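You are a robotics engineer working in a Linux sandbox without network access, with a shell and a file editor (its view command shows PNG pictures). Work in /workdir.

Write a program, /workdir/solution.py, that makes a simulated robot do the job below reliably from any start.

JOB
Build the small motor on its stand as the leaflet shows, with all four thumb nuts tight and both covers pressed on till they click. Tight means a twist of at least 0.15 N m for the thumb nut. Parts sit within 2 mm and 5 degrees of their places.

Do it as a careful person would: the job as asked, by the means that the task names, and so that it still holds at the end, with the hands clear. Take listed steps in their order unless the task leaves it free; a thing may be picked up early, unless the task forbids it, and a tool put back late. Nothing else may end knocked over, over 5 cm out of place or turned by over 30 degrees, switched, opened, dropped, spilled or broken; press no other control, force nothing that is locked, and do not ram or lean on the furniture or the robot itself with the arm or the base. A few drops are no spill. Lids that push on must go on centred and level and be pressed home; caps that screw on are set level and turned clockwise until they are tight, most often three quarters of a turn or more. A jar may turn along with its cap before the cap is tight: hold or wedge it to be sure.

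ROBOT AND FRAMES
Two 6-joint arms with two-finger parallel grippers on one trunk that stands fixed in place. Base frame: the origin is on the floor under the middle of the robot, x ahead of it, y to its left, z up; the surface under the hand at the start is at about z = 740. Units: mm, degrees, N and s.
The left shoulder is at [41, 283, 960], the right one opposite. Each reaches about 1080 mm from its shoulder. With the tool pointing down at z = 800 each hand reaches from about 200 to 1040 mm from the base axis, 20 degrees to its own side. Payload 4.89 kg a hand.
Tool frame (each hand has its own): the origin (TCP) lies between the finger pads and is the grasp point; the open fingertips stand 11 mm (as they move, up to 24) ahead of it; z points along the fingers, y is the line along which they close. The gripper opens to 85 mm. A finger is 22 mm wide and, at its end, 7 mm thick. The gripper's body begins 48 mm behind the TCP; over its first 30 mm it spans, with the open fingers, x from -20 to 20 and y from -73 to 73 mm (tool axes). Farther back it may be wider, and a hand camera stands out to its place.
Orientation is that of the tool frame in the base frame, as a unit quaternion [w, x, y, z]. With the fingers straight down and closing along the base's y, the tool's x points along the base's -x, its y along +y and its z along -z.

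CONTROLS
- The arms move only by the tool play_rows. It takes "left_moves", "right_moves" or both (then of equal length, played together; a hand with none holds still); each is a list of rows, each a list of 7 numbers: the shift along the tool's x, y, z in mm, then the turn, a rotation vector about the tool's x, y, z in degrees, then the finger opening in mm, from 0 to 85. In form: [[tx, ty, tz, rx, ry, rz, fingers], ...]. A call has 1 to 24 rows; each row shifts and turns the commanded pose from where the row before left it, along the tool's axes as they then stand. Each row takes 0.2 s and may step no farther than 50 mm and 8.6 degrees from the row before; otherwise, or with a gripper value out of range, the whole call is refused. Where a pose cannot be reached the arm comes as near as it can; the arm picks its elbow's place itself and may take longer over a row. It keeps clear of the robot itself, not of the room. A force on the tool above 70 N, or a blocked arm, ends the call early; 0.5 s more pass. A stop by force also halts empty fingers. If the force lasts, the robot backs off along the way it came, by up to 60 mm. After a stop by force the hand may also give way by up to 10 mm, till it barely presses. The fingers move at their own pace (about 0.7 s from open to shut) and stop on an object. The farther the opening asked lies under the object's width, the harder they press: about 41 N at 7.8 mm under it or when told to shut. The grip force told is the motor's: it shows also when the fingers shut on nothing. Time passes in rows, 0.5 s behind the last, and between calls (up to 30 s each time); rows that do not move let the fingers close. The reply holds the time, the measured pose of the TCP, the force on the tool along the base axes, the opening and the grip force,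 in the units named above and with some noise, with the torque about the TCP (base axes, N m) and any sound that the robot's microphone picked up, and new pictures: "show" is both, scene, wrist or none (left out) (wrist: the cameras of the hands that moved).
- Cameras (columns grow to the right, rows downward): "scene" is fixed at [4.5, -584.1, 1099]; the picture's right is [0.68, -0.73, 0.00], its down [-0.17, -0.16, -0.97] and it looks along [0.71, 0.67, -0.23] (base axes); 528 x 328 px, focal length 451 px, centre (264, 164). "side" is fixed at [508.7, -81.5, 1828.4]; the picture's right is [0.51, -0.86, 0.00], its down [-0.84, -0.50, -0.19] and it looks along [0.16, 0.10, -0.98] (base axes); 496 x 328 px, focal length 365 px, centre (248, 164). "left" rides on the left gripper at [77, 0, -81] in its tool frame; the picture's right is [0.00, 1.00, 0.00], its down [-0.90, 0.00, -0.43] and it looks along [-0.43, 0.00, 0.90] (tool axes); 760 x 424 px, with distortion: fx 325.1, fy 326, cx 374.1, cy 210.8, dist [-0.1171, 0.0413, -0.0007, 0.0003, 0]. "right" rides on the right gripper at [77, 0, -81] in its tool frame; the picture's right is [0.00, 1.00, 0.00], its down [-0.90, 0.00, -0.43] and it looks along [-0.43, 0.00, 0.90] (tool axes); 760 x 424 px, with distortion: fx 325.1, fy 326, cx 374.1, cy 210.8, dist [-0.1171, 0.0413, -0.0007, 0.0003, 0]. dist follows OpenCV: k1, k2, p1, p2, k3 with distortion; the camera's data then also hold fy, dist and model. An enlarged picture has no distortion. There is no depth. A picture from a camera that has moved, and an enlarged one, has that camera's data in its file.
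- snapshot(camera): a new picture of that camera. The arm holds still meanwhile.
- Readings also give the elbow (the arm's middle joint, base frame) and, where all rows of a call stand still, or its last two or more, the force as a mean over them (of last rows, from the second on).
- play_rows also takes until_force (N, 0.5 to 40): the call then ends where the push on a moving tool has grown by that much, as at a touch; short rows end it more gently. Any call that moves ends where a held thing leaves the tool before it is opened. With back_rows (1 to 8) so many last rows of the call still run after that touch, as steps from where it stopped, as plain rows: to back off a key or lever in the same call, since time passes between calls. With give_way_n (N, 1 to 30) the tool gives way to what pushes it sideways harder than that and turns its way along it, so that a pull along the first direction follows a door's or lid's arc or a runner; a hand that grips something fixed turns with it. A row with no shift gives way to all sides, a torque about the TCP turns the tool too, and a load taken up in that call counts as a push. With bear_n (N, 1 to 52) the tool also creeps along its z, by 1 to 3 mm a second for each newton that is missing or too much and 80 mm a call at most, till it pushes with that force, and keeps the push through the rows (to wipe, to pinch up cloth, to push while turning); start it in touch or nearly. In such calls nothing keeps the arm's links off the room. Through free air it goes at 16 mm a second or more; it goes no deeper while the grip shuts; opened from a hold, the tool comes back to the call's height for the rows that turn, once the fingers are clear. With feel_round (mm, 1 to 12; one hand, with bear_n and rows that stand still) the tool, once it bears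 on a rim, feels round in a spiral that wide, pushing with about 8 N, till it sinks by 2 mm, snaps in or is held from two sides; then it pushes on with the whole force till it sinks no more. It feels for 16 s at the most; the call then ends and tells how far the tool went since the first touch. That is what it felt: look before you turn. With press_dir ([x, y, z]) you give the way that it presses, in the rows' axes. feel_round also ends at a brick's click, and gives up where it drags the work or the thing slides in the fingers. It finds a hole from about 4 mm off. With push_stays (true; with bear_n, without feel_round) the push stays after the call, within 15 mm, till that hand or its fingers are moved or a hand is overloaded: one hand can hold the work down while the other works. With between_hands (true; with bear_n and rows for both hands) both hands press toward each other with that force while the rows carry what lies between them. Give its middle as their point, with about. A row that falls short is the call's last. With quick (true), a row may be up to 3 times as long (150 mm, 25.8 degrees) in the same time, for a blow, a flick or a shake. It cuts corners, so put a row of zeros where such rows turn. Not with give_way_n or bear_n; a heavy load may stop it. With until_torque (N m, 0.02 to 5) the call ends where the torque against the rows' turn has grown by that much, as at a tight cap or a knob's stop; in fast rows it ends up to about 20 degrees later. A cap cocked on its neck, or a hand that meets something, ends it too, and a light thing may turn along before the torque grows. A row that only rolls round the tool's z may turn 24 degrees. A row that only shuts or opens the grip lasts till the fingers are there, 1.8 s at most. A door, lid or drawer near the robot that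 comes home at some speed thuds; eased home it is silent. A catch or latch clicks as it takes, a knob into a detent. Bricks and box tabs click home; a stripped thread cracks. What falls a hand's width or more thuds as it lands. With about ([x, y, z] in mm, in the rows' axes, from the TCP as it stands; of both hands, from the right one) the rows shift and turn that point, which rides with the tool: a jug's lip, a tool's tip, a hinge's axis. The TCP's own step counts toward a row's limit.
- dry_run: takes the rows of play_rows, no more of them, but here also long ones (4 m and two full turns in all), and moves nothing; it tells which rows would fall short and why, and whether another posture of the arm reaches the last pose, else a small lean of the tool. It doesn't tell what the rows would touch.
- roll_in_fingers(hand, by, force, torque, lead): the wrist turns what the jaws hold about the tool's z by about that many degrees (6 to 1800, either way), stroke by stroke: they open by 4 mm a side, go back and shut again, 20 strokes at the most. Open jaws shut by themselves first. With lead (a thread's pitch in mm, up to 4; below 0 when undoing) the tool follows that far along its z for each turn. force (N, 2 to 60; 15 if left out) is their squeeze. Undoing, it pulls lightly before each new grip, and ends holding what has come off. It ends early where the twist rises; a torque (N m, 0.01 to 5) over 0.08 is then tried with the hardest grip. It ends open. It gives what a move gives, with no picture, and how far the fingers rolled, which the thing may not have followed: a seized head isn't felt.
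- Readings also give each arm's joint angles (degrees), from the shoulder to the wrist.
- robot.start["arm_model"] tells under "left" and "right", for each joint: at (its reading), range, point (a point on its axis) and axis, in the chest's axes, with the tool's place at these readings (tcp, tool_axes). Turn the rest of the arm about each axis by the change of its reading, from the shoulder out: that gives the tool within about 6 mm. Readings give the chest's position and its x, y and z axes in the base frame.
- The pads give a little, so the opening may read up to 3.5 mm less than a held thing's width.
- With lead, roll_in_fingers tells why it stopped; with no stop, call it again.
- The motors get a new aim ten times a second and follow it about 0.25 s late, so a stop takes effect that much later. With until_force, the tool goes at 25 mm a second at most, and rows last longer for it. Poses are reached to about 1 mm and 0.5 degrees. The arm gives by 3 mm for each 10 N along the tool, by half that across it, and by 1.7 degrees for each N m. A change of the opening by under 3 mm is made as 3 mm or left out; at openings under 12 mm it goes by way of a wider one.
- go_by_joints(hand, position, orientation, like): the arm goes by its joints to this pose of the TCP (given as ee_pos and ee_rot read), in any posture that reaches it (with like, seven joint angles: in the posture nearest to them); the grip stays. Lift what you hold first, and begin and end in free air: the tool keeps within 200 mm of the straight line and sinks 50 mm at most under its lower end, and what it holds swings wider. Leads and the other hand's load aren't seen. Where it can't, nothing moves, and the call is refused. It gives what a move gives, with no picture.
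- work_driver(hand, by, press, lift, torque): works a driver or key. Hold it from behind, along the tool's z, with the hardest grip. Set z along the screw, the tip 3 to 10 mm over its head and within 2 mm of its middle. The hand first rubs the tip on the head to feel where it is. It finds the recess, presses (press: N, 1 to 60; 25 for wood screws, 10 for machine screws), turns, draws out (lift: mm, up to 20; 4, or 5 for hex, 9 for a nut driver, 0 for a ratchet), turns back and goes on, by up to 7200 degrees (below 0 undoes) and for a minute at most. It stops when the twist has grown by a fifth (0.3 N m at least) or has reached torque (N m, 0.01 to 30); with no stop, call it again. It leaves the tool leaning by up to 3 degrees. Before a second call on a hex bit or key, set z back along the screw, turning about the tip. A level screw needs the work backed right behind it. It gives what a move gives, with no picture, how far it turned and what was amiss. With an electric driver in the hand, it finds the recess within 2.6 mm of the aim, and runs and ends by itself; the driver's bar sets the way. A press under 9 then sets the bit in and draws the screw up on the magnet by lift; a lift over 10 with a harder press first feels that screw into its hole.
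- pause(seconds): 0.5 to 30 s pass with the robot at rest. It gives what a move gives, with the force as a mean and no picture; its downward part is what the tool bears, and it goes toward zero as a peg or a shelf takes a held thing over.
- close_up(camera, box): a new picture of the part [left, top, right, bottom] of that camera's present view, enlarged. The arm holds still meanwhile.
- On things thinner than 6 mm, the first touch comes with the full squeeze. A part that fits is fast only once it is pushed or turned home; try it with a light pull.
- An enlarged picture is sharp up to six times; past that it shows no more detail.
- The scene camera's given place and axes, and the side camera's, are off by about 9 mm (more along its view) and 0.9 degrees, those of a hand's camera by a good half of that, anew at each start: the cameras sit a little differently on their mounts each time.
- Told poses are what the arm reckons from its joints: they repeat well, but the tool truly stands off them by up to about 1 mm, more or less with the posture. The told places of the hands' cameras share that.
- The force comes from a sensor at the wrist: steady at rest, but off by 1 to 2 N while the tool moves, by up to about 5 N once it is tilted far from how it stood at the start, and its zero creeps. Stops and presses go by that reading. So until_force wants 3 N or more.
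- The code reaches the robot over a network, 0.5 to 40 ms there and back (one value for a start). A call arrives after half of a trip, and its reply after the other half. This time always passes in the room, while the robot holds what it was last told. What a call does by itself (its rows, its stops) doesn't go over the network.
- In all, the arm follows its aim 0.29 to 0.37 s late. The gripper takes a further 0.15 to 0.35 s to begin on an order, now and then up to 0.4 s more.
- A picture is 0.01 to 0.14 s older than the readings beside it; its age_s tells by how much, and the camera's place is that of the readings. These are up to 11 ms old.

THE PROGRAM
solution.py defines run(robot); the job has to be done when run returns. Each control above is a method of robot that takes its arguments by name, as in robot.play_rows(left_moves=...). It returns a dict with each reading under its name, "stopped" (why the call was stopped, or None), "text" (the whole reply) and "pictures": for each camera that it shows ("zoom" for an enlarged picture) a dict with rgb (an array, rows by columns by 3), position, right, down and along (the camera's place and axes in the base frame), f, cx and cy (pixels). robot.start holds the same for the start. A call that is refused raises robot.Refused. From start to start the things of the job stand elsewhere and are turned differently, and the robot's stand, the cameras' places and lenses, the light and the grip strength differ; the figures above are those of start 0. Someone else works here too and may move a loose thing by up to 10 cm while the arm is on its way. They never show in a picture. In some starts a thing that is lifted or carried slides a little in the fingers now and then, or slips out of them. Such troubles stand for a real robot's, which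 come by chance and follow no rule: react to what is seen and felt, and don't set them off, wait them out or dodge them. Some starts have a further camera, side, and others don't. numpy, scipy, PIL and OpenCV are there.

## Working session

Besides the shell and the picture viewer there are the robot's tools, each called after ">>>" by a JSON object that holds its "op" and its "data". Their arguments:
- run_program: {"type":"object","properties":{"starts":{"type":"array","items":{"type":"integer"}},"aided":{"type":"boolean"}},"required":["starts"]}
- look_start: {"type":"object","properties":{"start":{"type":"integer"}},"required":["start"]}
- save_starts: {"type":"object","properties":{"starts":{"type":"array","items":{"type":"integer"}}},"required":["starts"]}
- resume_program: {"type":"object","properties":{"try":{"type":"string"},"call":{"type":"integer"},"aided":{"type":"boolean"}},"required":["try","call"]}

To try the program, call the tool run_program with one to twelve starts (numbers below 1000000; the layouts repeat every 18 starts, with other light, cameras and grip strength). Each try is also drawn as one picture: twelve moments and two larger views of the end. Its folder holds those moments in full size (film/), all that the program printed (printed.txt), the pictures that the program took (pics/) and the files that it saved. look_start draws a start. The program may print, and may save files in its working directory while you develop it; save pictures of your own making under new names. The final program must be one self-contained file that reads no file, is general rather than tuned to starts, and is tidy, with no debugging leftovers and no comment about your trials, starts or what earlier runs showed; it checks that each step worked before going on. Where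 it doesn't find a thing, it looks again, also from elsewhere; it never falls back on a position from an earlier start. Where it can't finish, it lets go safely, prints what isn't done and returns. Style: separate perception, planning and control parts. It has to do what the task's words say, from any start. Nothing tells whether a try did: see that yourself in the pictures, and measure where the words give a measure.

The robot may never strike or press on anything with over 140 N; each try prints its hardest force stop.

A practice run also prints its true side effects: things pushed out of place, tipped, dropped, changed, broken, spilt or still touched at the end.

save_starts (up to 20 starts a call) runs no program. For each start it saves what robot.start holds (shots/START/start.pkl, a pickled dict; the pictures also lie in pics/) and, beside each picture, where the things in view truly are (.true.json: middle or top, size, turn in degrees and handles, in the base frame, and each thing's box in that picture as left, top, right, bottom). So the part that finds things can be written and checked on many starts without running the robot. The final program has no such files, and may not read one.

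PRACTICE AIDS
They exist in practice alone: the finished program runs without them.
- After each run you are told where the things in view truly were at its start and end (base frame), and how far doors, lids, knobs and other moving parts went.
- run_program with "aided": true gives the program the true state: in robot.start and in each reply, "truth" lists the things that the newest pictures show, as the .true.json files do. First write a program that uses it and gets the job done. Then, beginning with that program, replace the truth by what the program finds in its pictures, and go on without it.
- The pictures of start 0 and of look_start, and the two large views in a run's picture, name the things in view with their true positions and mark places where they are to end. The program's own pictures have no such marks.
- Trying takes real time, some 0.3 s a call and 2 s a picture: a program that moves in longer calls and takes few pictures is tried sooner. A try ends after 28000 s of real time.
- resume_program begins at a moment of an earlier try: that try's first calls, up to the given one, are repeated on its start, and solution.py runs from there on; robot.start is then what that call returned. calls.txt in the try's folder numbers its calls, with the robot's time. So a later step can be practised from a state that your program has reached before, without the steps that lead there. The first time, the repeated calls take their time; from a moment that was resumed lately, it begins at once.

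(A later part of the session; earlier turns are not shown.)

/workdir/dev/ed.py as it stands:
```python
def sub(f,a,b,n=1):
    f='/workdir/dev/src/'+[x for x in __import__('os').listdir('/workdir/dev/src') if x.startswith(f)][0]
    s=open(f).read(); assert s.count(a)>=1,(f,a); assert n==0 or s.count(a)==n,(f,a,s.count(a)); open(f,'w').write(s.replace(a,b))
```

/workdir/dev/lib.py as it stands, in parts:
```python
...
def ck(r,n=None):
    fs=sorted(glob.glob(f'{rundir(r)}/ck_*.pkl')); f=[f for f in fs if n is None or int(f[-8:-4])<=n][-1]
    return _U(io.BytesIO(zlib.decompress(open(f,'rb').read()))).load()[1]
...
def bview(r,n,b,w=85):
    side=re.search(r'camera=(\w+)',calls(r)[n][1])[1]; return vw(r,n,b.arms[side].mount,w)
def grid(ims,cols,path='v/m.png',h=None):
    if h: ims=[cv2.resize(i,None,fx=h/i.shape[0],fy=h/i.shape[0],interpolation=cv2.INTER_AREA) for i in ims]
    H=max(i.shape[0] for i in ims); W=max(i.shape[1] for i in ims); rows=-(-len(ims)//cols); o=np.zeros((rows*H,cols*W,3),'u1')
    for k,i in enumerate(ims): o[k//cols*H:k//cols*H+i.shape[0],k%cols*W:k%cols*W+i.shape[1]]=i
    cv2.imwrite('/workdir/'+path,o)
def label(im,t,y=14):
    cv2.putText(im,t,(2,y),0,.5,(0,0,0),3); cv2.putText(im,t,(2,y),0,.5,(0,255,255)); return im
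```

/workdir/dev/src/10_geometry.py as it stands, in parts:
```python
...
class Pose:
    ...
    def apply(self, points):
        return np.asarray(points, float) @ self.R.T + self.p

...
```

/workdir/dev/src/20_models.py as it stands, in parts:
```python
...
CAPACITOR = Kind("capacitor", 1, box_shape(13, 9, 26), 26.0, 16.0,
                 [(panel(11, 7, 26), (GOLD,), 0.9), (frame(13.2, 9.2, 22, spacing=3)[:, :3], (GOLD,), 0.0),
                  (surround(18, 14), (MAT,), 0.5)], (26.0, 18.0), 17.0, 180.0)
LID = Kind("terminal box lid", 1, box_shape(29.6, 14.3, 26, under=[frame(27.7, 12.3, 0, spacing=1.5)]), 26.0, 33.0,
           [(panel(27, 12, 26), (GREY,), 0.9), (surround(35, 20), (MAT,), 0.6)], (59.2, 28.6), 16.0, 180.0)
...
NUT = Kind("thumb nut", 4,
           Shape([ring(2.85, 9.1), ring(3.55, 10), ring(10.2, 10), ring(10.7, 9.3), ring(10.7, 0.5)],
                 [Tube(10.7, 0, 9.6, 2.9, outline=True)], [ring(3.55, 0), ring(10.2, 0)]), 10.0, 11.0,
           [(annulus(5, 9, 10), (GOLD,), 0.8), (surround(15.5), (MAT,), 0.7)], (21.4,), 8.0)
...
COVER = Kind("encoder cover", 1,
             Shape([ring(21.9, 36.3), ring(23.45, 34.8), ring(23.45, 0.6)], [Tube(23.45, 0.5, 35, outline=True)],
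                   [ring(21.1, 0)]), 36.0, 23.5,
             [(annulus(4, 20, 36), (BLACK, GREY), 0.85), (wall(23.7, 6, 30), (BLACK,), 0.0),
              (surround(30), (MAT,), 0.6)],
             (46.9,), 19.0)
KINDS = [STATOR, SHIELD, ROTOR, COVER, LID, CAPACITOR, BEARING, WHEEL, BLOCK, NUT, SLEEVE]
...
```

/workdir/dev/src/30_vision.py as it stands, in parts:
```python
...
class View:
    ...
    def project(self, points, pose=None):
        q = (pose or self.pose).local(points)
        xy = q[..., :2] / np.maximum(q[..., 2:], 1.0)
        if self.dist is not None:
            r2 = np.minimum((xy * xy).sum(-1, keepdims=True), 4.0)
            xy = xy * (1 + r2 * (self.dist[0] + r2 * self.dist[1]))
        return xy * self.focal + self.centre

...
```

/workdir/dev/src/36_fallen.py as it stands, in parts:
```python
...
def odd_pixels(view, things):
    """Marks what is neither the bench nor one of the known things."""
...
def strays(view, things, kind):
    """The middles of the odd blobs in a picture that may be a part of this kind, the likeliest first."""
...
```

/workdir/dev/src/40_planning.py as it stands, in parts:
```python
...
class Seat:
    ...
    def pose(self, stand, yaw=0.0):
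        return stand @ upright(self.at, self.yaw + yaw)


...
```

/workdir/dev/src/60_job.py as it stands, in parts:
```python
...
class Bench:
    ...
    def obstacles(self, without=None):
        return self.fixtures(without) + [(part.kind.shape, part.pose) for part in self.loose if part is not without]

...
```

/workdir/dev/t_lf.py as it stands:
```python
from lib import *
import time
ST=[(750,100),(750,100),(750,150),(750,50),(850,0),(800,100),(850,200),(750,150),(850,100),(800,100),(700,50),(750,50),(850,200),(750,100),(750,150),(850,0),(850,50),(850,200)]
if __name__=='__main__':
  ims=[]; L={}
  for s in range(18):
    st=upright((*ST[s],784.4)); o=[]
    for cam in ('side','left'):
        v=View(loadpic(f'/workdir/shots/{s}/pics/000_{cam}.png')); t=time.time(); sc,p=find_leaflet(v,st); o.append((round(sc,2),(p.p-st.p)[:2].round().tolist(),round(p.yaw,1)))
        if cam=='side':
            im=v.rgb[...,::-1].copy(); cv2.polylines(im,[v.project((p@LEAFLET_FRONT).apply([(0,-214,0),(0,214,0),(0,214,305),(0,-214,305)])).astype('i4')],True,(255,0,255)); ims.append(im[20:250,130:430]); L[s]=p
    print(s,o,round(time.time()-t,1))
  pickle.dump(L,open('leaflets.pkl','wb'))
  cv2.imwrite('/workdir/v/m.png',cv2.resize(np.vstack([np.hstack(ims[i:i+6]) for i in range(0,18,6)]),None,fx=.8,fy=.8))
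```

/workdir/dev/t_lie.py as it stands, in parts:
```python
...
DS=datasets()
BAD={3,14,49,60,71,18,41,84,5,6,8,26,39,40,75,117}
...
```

```bash
cd /workdir/dev; cat t_stray.py; cat > t_st2.py <<'E'
from t_lie import *
R=pickle.load(open('lies2.pkl','rb'))
def job(i):
    D=DS[i]; b=ck(D['run'],D['close'][0]); v=bview(D['run'],D['over'],b)
    b.bench.loose=[p for p in b.bench.loose if not p.kind.count or p.kind in KINDS]
    S=strays(v,b.bench.obstacles(),D['kind']); m=R[i].pose.apply(D['kind'].middle)
    return f"{i}{'BAD' if i in BAD else ''}:{D['kind'].name.split()[-1][:4]} "+','.join(f'{np.linalg.norm(s-m):.0f}' for s in S)
from multiprocessing import Pool
print(' | '.join(Pool(2).map(job,range(len(DS)))))
E
export OMP_NUM_THREADS=1 OPENBLAS_NUM_THREADS=1; time python t_st2.py
```

```text
import sys; sys.path.insert(0,'/workdir/dev')
from lib import *
import time
print({k.name:round(k.bulk) for k in KINDS})
ims=[]
for s,ns in ((0,(65,535)),(12,(99,101)),(16,(127,131)),(2,(447,456)),(8,(488,490,492,564))):
    r=f'020_start{s}'
    for n in ns:
        b=ck(r,n); v=bview(r,n,b); kinds=b.bench.missing() or [NUT]; t=time.time()
        things=b.bench.obstacles(); odd=odd_pixels(v,things); S=strays(v,things,kinds)
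        im=v.rgb[...,::-1].copy(); im[odd]=im[odd]//2+np.array((127,0,127),'u1')
        for p in S: cv2.circle(im,tuple(int(x) for x in v.project(p)),25,(0,255,255),1)
        print(s,n,[k.name for k in kinds],[p.round() for p in S],round(time.time()-t,2))
        ims.append(label(im[::-1,::-1].copy(),f'{s} {n}'))
grid(ims,3,h=340)
0:roto 8 | 1:lid 3 | 2:cove 12 | 3BAD:bloc  | 4:whee 3 | 5BAD:slee 97,167 | 6BAD:slee 219,294,268,5 | 7:bear 3 | 8BAD:nut 158 | 9:shie 10 | 10:stat 10 | 11:roto 7 | 12:cove 4 | 13:bloc 8 | 14BAD:capa 154 | 15:slee 3 | 16:nut 2 | 17:slee 3 | 18BAD:bear 228 | 19:nut 2 | 20:shie 10,84 | 21:stat 6 | 22:roto 25 | 23:cove 5 | 24:capa 5 | 25:whee 3 | 26BAD:slee 40 | 27:nut 3 | 28:slee 127,4 | 29:bear 3 | 30:nut 3 | 31:shie 9 | 32:stat 6 | 33:roto 3 | 34:lid 3 | 35:cove 6 | 36:bloc 1 | 37:capa 4 | 38:whee 6 | 39BAD:nut  | 40BAD:slee 191 | 41BAD:bear 156 | 42:nut 2 | 43:shie 11 | 44:stat 6 | 45:roto 3 | 46:lid 3 | 47:cove 15 | 48:bloc 7,7,15 | 49BAD:capa  | 50:whee 3,191,130,162 | 51:slee 4,421 | 52:nut 18 | 53:slee 4,109 | 54:bear 3 | 55:nut 7 | 56:shie 10 | 57:roto 6 | 58:lid 4 | 59:cove 5 | 60BAD:bloc 590 | 61:whee 1 | 62:slee 3,141 | 63:nut 2 | 64:slee 2 | 65:bear 5 | 66:nut 1 | 67:shie 11 | 68:roto 5 | 69:lid 8 | 70:cove 2 | 71BAD:capa  | 72:slee 6,97 | 73:slee 3,227 | 74:bear 3 | 75BAD:nut  | 76:shie 10 | 77:stat 16 | 78:roto 9 | 79:cove 6 | 80:bloc 1 | 81:slee 3,200 | 82:nut 7 | 83:slee 66,3 | 84BAD:bear 60 | 85:nut 2,75 | 86:shie 10 | 87:roto 3 | 88:cove 5,120 | 89:bloc 2 | 90:capa 2 | 91:whee 3,156,125,159,185 | 92:slee 4,299 | 93:nut 2 | 94:slee 3 | 95:bear 3 | 96:nut 2 | 97:shie 9 | 98:stat 6 | 99:roto 7 | 100:lid 4 | 101:cove 13 | 102:capa 5 | 103:whee 3,199 | 104:slee 3,151 | 105:nut 2 | 106:slee 3,132 | 107:bear 10 | 108:nut 2 | 109:shie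 10 | 110:roto 3 | 111:lid 4 | 112:cove 8 | 113:capa 3 | 114:whee 2,277 | 115:slee 3 | 116:nut 2 | 117BAD:slee 36 | 118:bear 4 | 119:nut 2 | 120:shie 10 | 121:stat 16 | 122:roto 4 | 123:lid 2 | 124:cove 5 | 125:bloc 5 | 126:slee 301,3 | 127:nut 2,84 | 128:slee 3 | 129:bear 3 | 130:nut 1,237 | 131:shie 10 | 132:stat 6
real	0m6.055s
user	0m10.293s
sys	0m1.376s
```

```bash
cd /workdir/dev; cat > t_st3.py <<'E'
from t_lie import *
ims=[]
def show(v,things,k,t):
    odd=odd_pixels(v,things); S=strays(v,things,k)
    im=v.rgb[...,::-1].copy(); im[odd]=im[odd]//2+np.array((127,0,127),'u1')
    for p in S: cv2.circle(im,tuple(int(x) for x in v.project(p)),25,(0,255,255),1)
    ims.append(label(im[::-1,::-1].copy(),t))
for i in (5,26,117,53,83,50):
    D=DS[i]; b=ck(D['run'],D['close'][0]); v=bview(D['run'],D['over'],b)
    b.bench.loose=[p for p in b.bench.loose if not p.kind.count or p.kind in KINDS]
    show(v,b.bench.obstacles(),D['kind'],f"{i} {D['kind'].name}")
for s,n,k in ((0,65,CAPACITOR),(0,535,COVER),(12,99,LID),(2,447,NUT),(8,488,NUT),(8,490,NUT)):
    r=f'020_start{s}'; b=ck(r,n); show(bview(r,n,b),b.bench.obstacles(),k,f'{s} {n} {k.name}')
grid(ims,3,h=260)
E
python t_st3.py
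```

```text
(no output)
```

View /workdir/v/m.png

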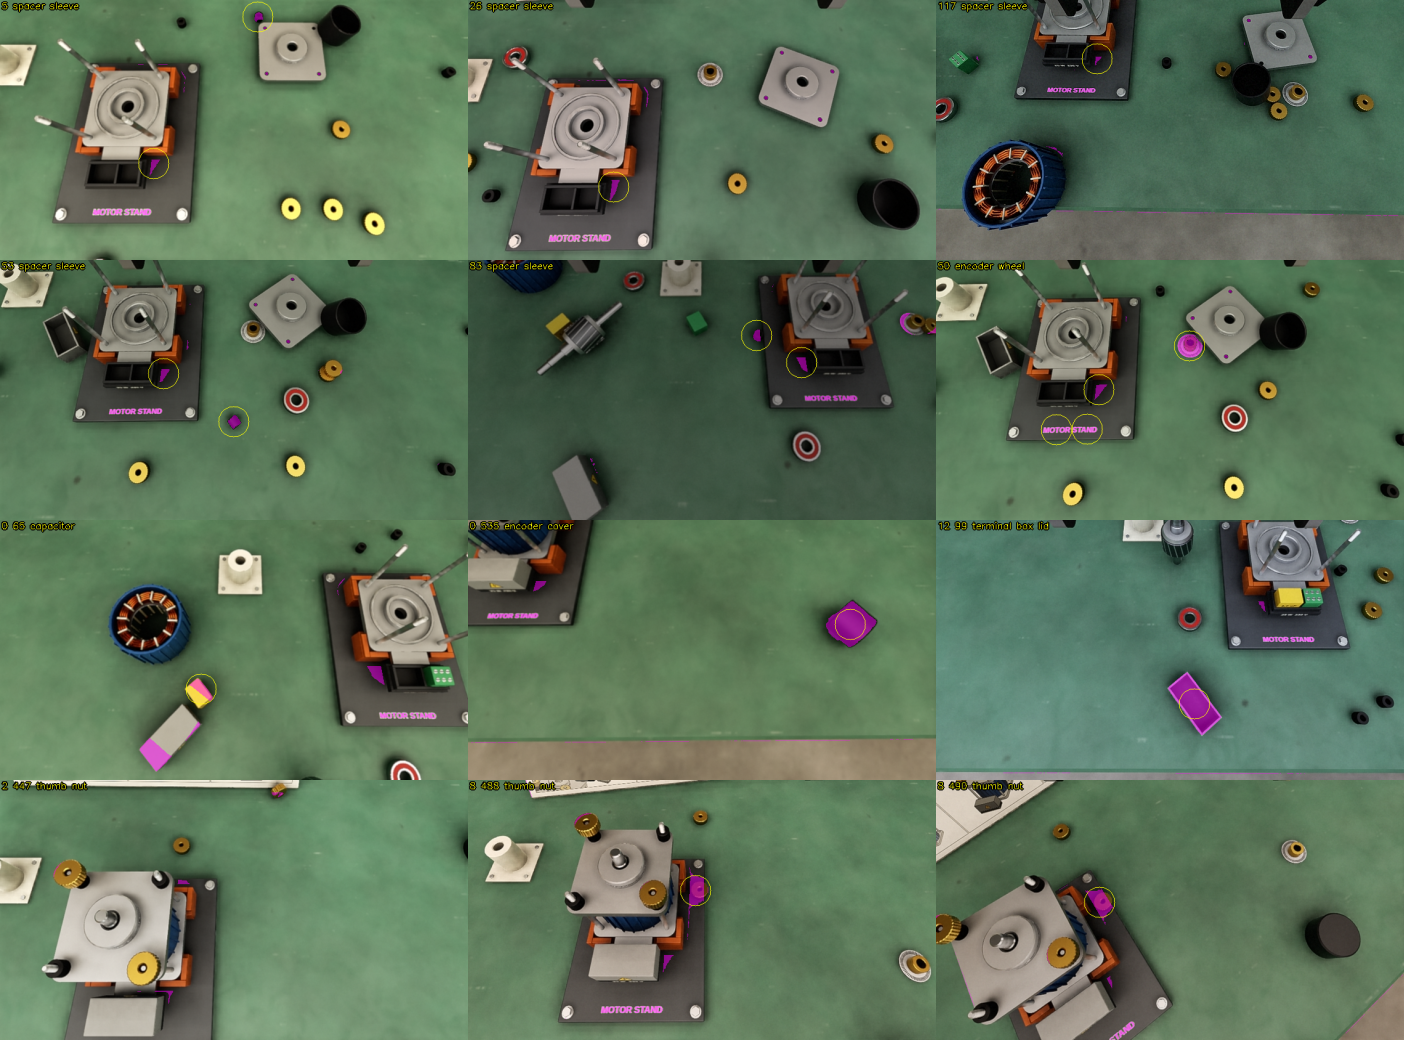

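```bash
cd /workdir/dev
cat t_plan.py; grep -n "lifted\|best_stance\|stance_cost\|clearance(" src/*.py | cut -c1-170
```

```text
from lib import *
import time
from t_lf import ST
NAMES={'ball bearing':BEARING,'finned stator':STATOR,'motor rotor':ROTOR,'rear end shield':SHIELD,'spacer sleeve':SLEEVE,'encoder wheel':WHEEL,'run capacitor':CAPACITOR,'terminal block':BLOCK,'thumb nut':NUT,'encoder cover':COVER,'terminal box lid':LID}
def layout(s):
    b=Bench(); b.stand=upright((*ST[s],784.4)); b.leaflet=pickle.load(open('/workdir/dev/leaflets.pkl','rb'))[s]; b.post=upright((ST[s][0]+70,ST[s][1]+190,740))
    for f in glob.glob(f'/workdir/shots/{s}/pics/*.true.json'):
        for t in json.load(open(f))['things']:
            p=upright((*t['centre'][:2],740),t['yaw'])
            if not any(np.linalg.norm(q.pose.p-p.p)<5 for q in b.loose): b.loose.append(Part(NAMES[t['name']],p,1))
    v=View(loadpic(f'/workdir/shots/{s}/pics/000_side.png')); v.screens=b.obstacles()[:3]
    c=colour_map(v)
    for k in (LID,COVER):
        if not any(p.kind is k for p in b.loose):
            best=(0,None)
            for sd in seeds(v,c,k.patches,740,30):
                if min(np.linalg.norm((q.p-sd)[:2]) for _,q in b.obstacles())>45:
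                    best=max(best,match_patches(v,c,k.patches,k.shape,upright(sd),10,2,np.arange(0,k.period or 1,10.)),key=lambda t:t[0])
            if best[0]: b.loose.append(Part(k,best[1],best[0]))
    return b
if __name__=='__main__':
  for s in map(int,sys.argv[1:]):
    b=layout(s); o=[]; t0=time.process_time()
    for seat in SEATS:
        parts=[p for p in b.loose if p.kind is seat.kind]
        plans=[q for q in (plan_fitting(p,seat,b.stand,b.obstacles(p)) for p in parts) if q]
        q=min(plans,key=lambda q:q.cost,default=None); n=seat.kind.name.split()[-1][:4]
        if not parts: o.append(n+'?')
        elif q is None or q.grip.lean>14:
            r=plan_relay(q.part if q else parts[0],seat,b.stand,b.obstacles(q.part if q else parts[0]))
            o.append(f"{n}:{q and (q.grip.side[0]+str(int(q.grip.lean))+'/'+str(int(q.cost)))}>RELAY{r and (r.grip.side[0]+str(int(r.grip.lean))+'/'+str(int(r.cost)))}"); b.loose.remove(q.part if q else parts[0])
        else:
            b.loose.remove(q.part)
            if q.grip.lean or q.cost>25: o.append(f"{n}:{q.grip.side[0]}{int(q.grip.lean)}/{int(q.cost)}")
        if seat.kind is NUT:
            k=plan_stroke(seat.pose(b.stand).p,list(SIDES),b.obstacles()); o.append(f"[{k and (k.grip.side[0]+str(int(k.grip.lean))+':'+str(int(k.first-k.last)))}]")
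        if seat.kind is COVER or seat is SEATS[3]:
            k=plan_press(seat.pose(b.stand).raised(seat.kind.height),list(SIDES),b.obstacles()); o.append(f"P{k and k[0].side[0]+str(int(k[0].lean))}")
        b.fitted.append(seat)
        if seat.kind is LID: o.append(str(plan_lid_press(b.stand,list(SIDES))))
    print(s,ST[s],' '.join(o),'t',round(time.process_time()-t0),flush=True)
src/40_planning.py:81:def clearance(side, tool, opening, obstacles, enough=25.0):
src/40_planning.py:153:def lifted(part_pose, height=CARRY_Z):
src/40_planning.py:157:def stance_cost(grip, part_pose, obstacles, opening, least=2.0):
src/40_planning.py:159:    low, high = grip.tool(part_pose), grip.tool(lifted(part_pose))
src/40_planning.py:162:    room = clearance(grip.side, low, opening, obstacles)
src/40_planning.py:164:        room = min(room, clearance(grip.side, high, opening, obstacles) + 10)
src/40_planning.py:170:def best_stance(grip, part_pose, yaws, obstacles, opening):
src/40_planning.py:175:            cost = stance_cost(grip, pose, obstacles, opening)
src/40_planning.py:198:            end = best_stance(grip, goal, goal_yaws, obstacles, min(grip.width + 8, 85))
src/40_planning.py:199:            start = end and best_stance(grip, part.pose, source_yaws, obstacles, grip.opening)
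src/40_planning.py:202:                path = way(side, grip.tool(lifted(start[1])), grip.tool(lifted(end[1])), 8)
src/40_planning.py:245:        stance = best_stance(grip, top, ANY_YAW, obstacles, 0.0)
src/40_planning.py:301:        free = [reaches(side, tool, 4.0) and clearance(side, tool, grip.width + 9, obstacles) > 1.5 for tool in tools]
src/40_planning.py:318:        if abs(bearing + aside) < 125 and reaches(side, tool, 10) and clearance(side, tool, 85, obstacles) > 12:
src/60_job.py:93:            if reaches(side, tool, 10) and clearance(side, tool, 85, self.bench.fixtures()) > 20:
src/60_job.py:261:        arm.move(*[grip.tool(lifted(pose)) for pose in (arm.tool @ grip.held, goal)], step=30)
src/60_job.py:287:            stance = best_stance(load.grip, spot, ANY_YAW, bench.obstacles(), load.grip.opening)
src/60_job.py:299:            if slid and stance_cost(grip, seat.pose(self.bench.stand, yaw).raised(seat.rest), self.bench.obstacles(),
```

```bash
cd /workdir; for s in 2 14 5; do echo == $s; awk '/plan terminal box lid/{p=1} p{print} /done terminal box lid/{exit}' runs/020_start$s/log.txt | cut -c1-200; done
```

```text
== 2
[83] plan terminal box lid left lean 0.00 width 28.60 <[619.84 379.43 773.82] r[0.   0.   1.44]> <[678.6 149.4 822.8] r[ 0.    0.   89.86]> 10.25
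[85]  on bench <[619.63 379.12 739.58] r[0.   0.   1.46]> 0.86 246
[88]  on bench <[619.17 379.14 739.58] r[0.   0.   1.79]> 0.66 244
[90]  shut 28.50 [ 0.2 -0.7 -0.4] [ 0.02 -0.95  0.54]
[91]  gripped [-0.21 -0.    0.37  0.    0.    0.43] 0.76 182
[93]  load [-0.31  0.02  0.11  0.   -0.42 -0.09] 0.75 182
[94]  motor [-0.22  0.26  0.22  0.    0.    0.07] 0.82 741
[97]  load [-0.28  0.04  0.06 -0.04 -0.45 -0.08] 0.76 182
[98]  motor [-0.13  0.24 -0.13  0.    0.    0.09] 0.66 554
[98] CHECKPOINT over terminal box lid real 416.19 cpu 26.46
[105]  above [-0.37 -0.42 12.63] [-0.1 -1.  -0.5]
[106]    touch 3.00 [-0.47 -0.12  8.33] [ 0.1 -0.5  0.9]
[109]  motor [0.06 0.2  0.03 0.   0.   0.09] 0.84 745
[110]  seated [ 0.34 -0.1  -0.6 ] 0.36 0.29 276
[112]  shield Fit(values=array([-0.55, -0.03, -0.  ,  0.04,  0.01,  0.11]), support=0.8918205804749341, count=758, pose=<<run_path>.Pose object at 0x7fe0218edd30>)
[115]    press [0.6 0.7 1.4] [-0.08  0.1  -0.02] [726.2  149.76 820.16] 0
[116]    press [ 1.  -1.2  5.1] [-0.06  0.13  0.04] [725.9  148.86 817.66] 0
[117]    press [ 0.7 -1.1 12. ] [-0.02  0.3   0.08] [726.2  148.86 817.16] 0
[118]    press [ 0.1 -0.8 19.3] [-0.01  0.53 -0.01] [727.   148.76 816.76] 0
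[119]    press [-1.6 -0.2 27.5] [ 0.02  0.75 -0.02] [727.3  148.86 816.56] 0
[120]    press [-1.7 -1.1 35.5] [-0.02  0.9  -0.03] [727.5  148.86 816.36] 0
[121]    press [-1.7  1.2 43.4] [-0.01  1.1  -0.04] [727.9  148.86 816.36] 0
[122]    press [-2.1  0.9 48.4] [ 0.07  1.19 -0.05] [728.4  148.76 815.66] 0
[123]    press [ 1.5  5.3 51.9] [-0.4   1.25 -0.08] [729.6  150.66 813.66] 0
[124]    press [-1.   0.2  2.4] [ 0.05 -0.09 -0.03] [731.6  149.86 811.36] 1
[125]  pressed to [ 6.19  0.58 -1.52]
[127]  shield Fit(values=array([-0.7 , -0.46,  0.2 ,  0.03,  0.02, -0.1 ]), support=0.9070680628272252, count=764, pose=<<run_path>.Pose object at 0x7fe0218efa70>)
[128]  motor [-0.73 -0.4  -0.04  0.    0.   -0.09] 0.90 763
[129]  seated [ 0.05  0.02 -0.52] -0.01 0.96 340
[129] CHECKPOINT done terminal box lid real 524.57 cpu 27.82
== 14
[77] plan terminal box lid left lean 0.00 width 59.20 <[759.76 500.68 769.21] r[ 0.   -0.   14.68]> <[677.69 150.51 818.3 ] r[0.   0.   0.07]> 8.89
[79]  on bench <[760.06 500.21 739.7 ] r[  0.     0.   104.66]> 0.99 313
[82]  on bench <[759.74 500.57 739.7 ] r[  0.     0.   104.68]> 0.84 311
[84]  shut 59.50 [0.7 0.4 0.4] [-0.19  0.67  0.02]
[85]  gripped [-0.06 -0.03  0.61  0.    0.   -0.2 ] 0.89 216
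[87]  load [ 0.04 -0.01  0.05 -0.02  0.09 -0.03] 0.62 216
[87]  load, wide <[ 0.16 -0.89 -0.81] r[ 1.43 -0.02  0.01]> 0.79 214
[88]  motor [-0.08 -0.13 -0.07  0.    0.    0.07] 0.64 203
[91]  load [ 0.03  0.03  0.02 -0.01  0.2  -0.12] 0.84 214
[92]  motor [0. 0. 0. 0. 0. 0.] 0.00 0
[92] CHECKPOINT over terminal box lid real 381.27 cpu 28.10
[95]  above [-0.04 -0.17 13.12] [ 0.6  0.5 -0.3]
[96]    stage 7.00 [ 0.16 -0.17  7.12] [-0.1  0.4  0.5]
[96]    stage 7.50 [ 0.16 -0.17  7.12] [-0.1  0.4  0.5]
[97]    touch 3.00 [-0.04 -0.37  6.32] [0.4 0.7 1.6]
[100]  motor [-0.24 -0.09  0.06  0.    0.    0.03] 0.84 720
[101]  seated [0.26 0.03 1.06] 0.20 0.38 313
[103]  shield Fit(values=array([-0.07, -0.05,  0.1 , -0.04, -0.  , -0.01]), support=0.8882978723404256, count=752, pose=<<run_path>.Pose object at 0x7fefb95b4ad0>)
[106]    press [0.9 0.  1.7] [-0.03  0.12  0.03] [724.49 150.58 819.83] 0
[107]    press [0.6 1.7 3.7] [-0.01  0.24 -0.04] [724.49 151.48 817.63] 0
[108]    press [ 0.6  2.6 10.7] [ 0.    0.36 -0.07] [724.59 151.48 817.13] 0
[109]    press [-0.1  2.7 19.1] [ 0.01  0.54 -0.03] [725.29 151.18 816.93] 0
[110]    press [ 0.1  1.  27.4] [0.06 0.67 0.  ] [725.89 150.98 816.63] 0
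[111]    press [-1.3  1.7 35.5] [0.04 0.96 0.01] [726.29 150.98 816.33] 0
[112]    press [-0.7  0.2 41.2] [0.05 1.01 0.04] [726.49 151.08 816.33] 0
[113]    press [-1.1  0.4 49.2] [0.1  1.27 0.07] [726.99 150.98 815.73] 0
[114]    press [ 4.1  0.  45.1] [0.05 0.72 0.03] [728.69 150.68 810.33] 1
[115]  pressed to [ 4.19  0.11 -2.67]
[117]  shield Fit(values=array([-0.55,  0.13,  0.42, -0.03,  0.01, -0.02]), support=0.896414342629482, count=753, pose=<<run_path>.Pose object at 0x7fefb95b7ef0>)
[118]  motor [-0.53  0.15  0.08  0.    0.   -0.02] 0.89 751
[119]  seated [ 0.07  0.16 -0.07] -0.09 0.83 356
[119] CHECKPOINT done terminal box lid real 473.30 cpu 29.49
== 5
[95] plan terminal box lid left lean 0.00 width 59.20 <[768.96 209.56 769.21] r[  -0.     -0.   -102.95]> <[727.66 100.54 818.43] r[-0.    0.   -0.06]> 12.88
[98]  on bench <[769.35 209.97 739.83] r[  0.     0.   167.44]> 0.95 311
[101]  on bench <[769.27 210.75 739.83] r[  0.     0.   167.47]> 0.72 311
[103]  shut 59.70 [ 0.4 -0.7 -0.3] [ 0.09 -0.26 -0.32]
[104]  gripped [-0.42 -0.02  0.31  0.    0.    0.93] 0.67 212
[106]  load [ 0.03 -0.08  0.09  0.04 -0.27 -0.13] 0.48 212
[106]  load, wide <[-0.03  1.08 -1.77] r[-1.64 -0.06  0.93]> 0.78 211
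[107]  motor [-0.45  0.01 -0.28  0.    0.    0.  ] 0.65 201
[110]  load [ 0.06 -0.05 -0.03  0.01  0.08  0.03] 0.85 211
[111]  motor [0. 0. 0. 0. 0. 0.] 0.00 0
[111] CHECKPOINT over terminal box lid real 508.67 cpu 34.25
[118]  above [ 0.42  0.44 13.05] [-0.1 -0.7 -0.7]
[119]    stage 7.00 [0.42 0.44 6.25] [ 0.3 -0.5 -0.4]
[119]    stage 7.50 [0.42 0.44 6.25] [ 0.3 -0.5 -0.4]
[120]    touch 3.00 [0.52 0.44 5.85] [ 0.4 -0.3 -0.5]
[123]  motor [-0.57  0.13 -0.51  0.    0.    0.02] 0.82 718
[124]  seated [-0.53 -0.3   1.93] 0.08 0.96 313
[126]  shield Fit(values=array([-0.72,  0.45, -0.36,  0.12, -0.08, -0.  ]), support=0.9050802139037433, count=748, pose=<<run_path>.Pose object at 0x7f72c1340110>)
[129]    press [-1.   0.3  1.4] [-0.01 -0.12  0.02] [775.04 100.88 812.94] 0
[130]    press [ 1.6 -0.7  7.7] [-0.02 -0.05 -0.01] [774.84 101.08 812.54] 0
[131]    press [-1.   0.6 14.9] [-0.02  0.42 -0.1 ] [775.34 101.08 812.04] 0
[132]    press [ 0.4  0.  21.1] [-0.02  0.54 -0.1 ] [775.44 101.08 811.94] 0
[133]    press [-1.2  0.4 28.5] [-0.06  0.57 -0.2 ] [775.94 100.98 811.44] 1
[134]  pressed to [ 1.47  0.49 -1.69]
[136]  shield Fit(values=array([-0.64,  0.64, -0.53,  0.13, -0.08,  0.2 ]), support=0.8934753661784287, count=751, pose=<<run_path>.Pose object at 0x7f72c13424b0>)
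[137]  motor [-0.61  0.6  -0.54  0.    0.    0.2 ] 0.87 751
[138]  seated [ 0.11  0.16 -0.11] 0.05 0.93 360
[138] CHECKPOINT done terminal box lid real 595.43 cpu 35.63
```

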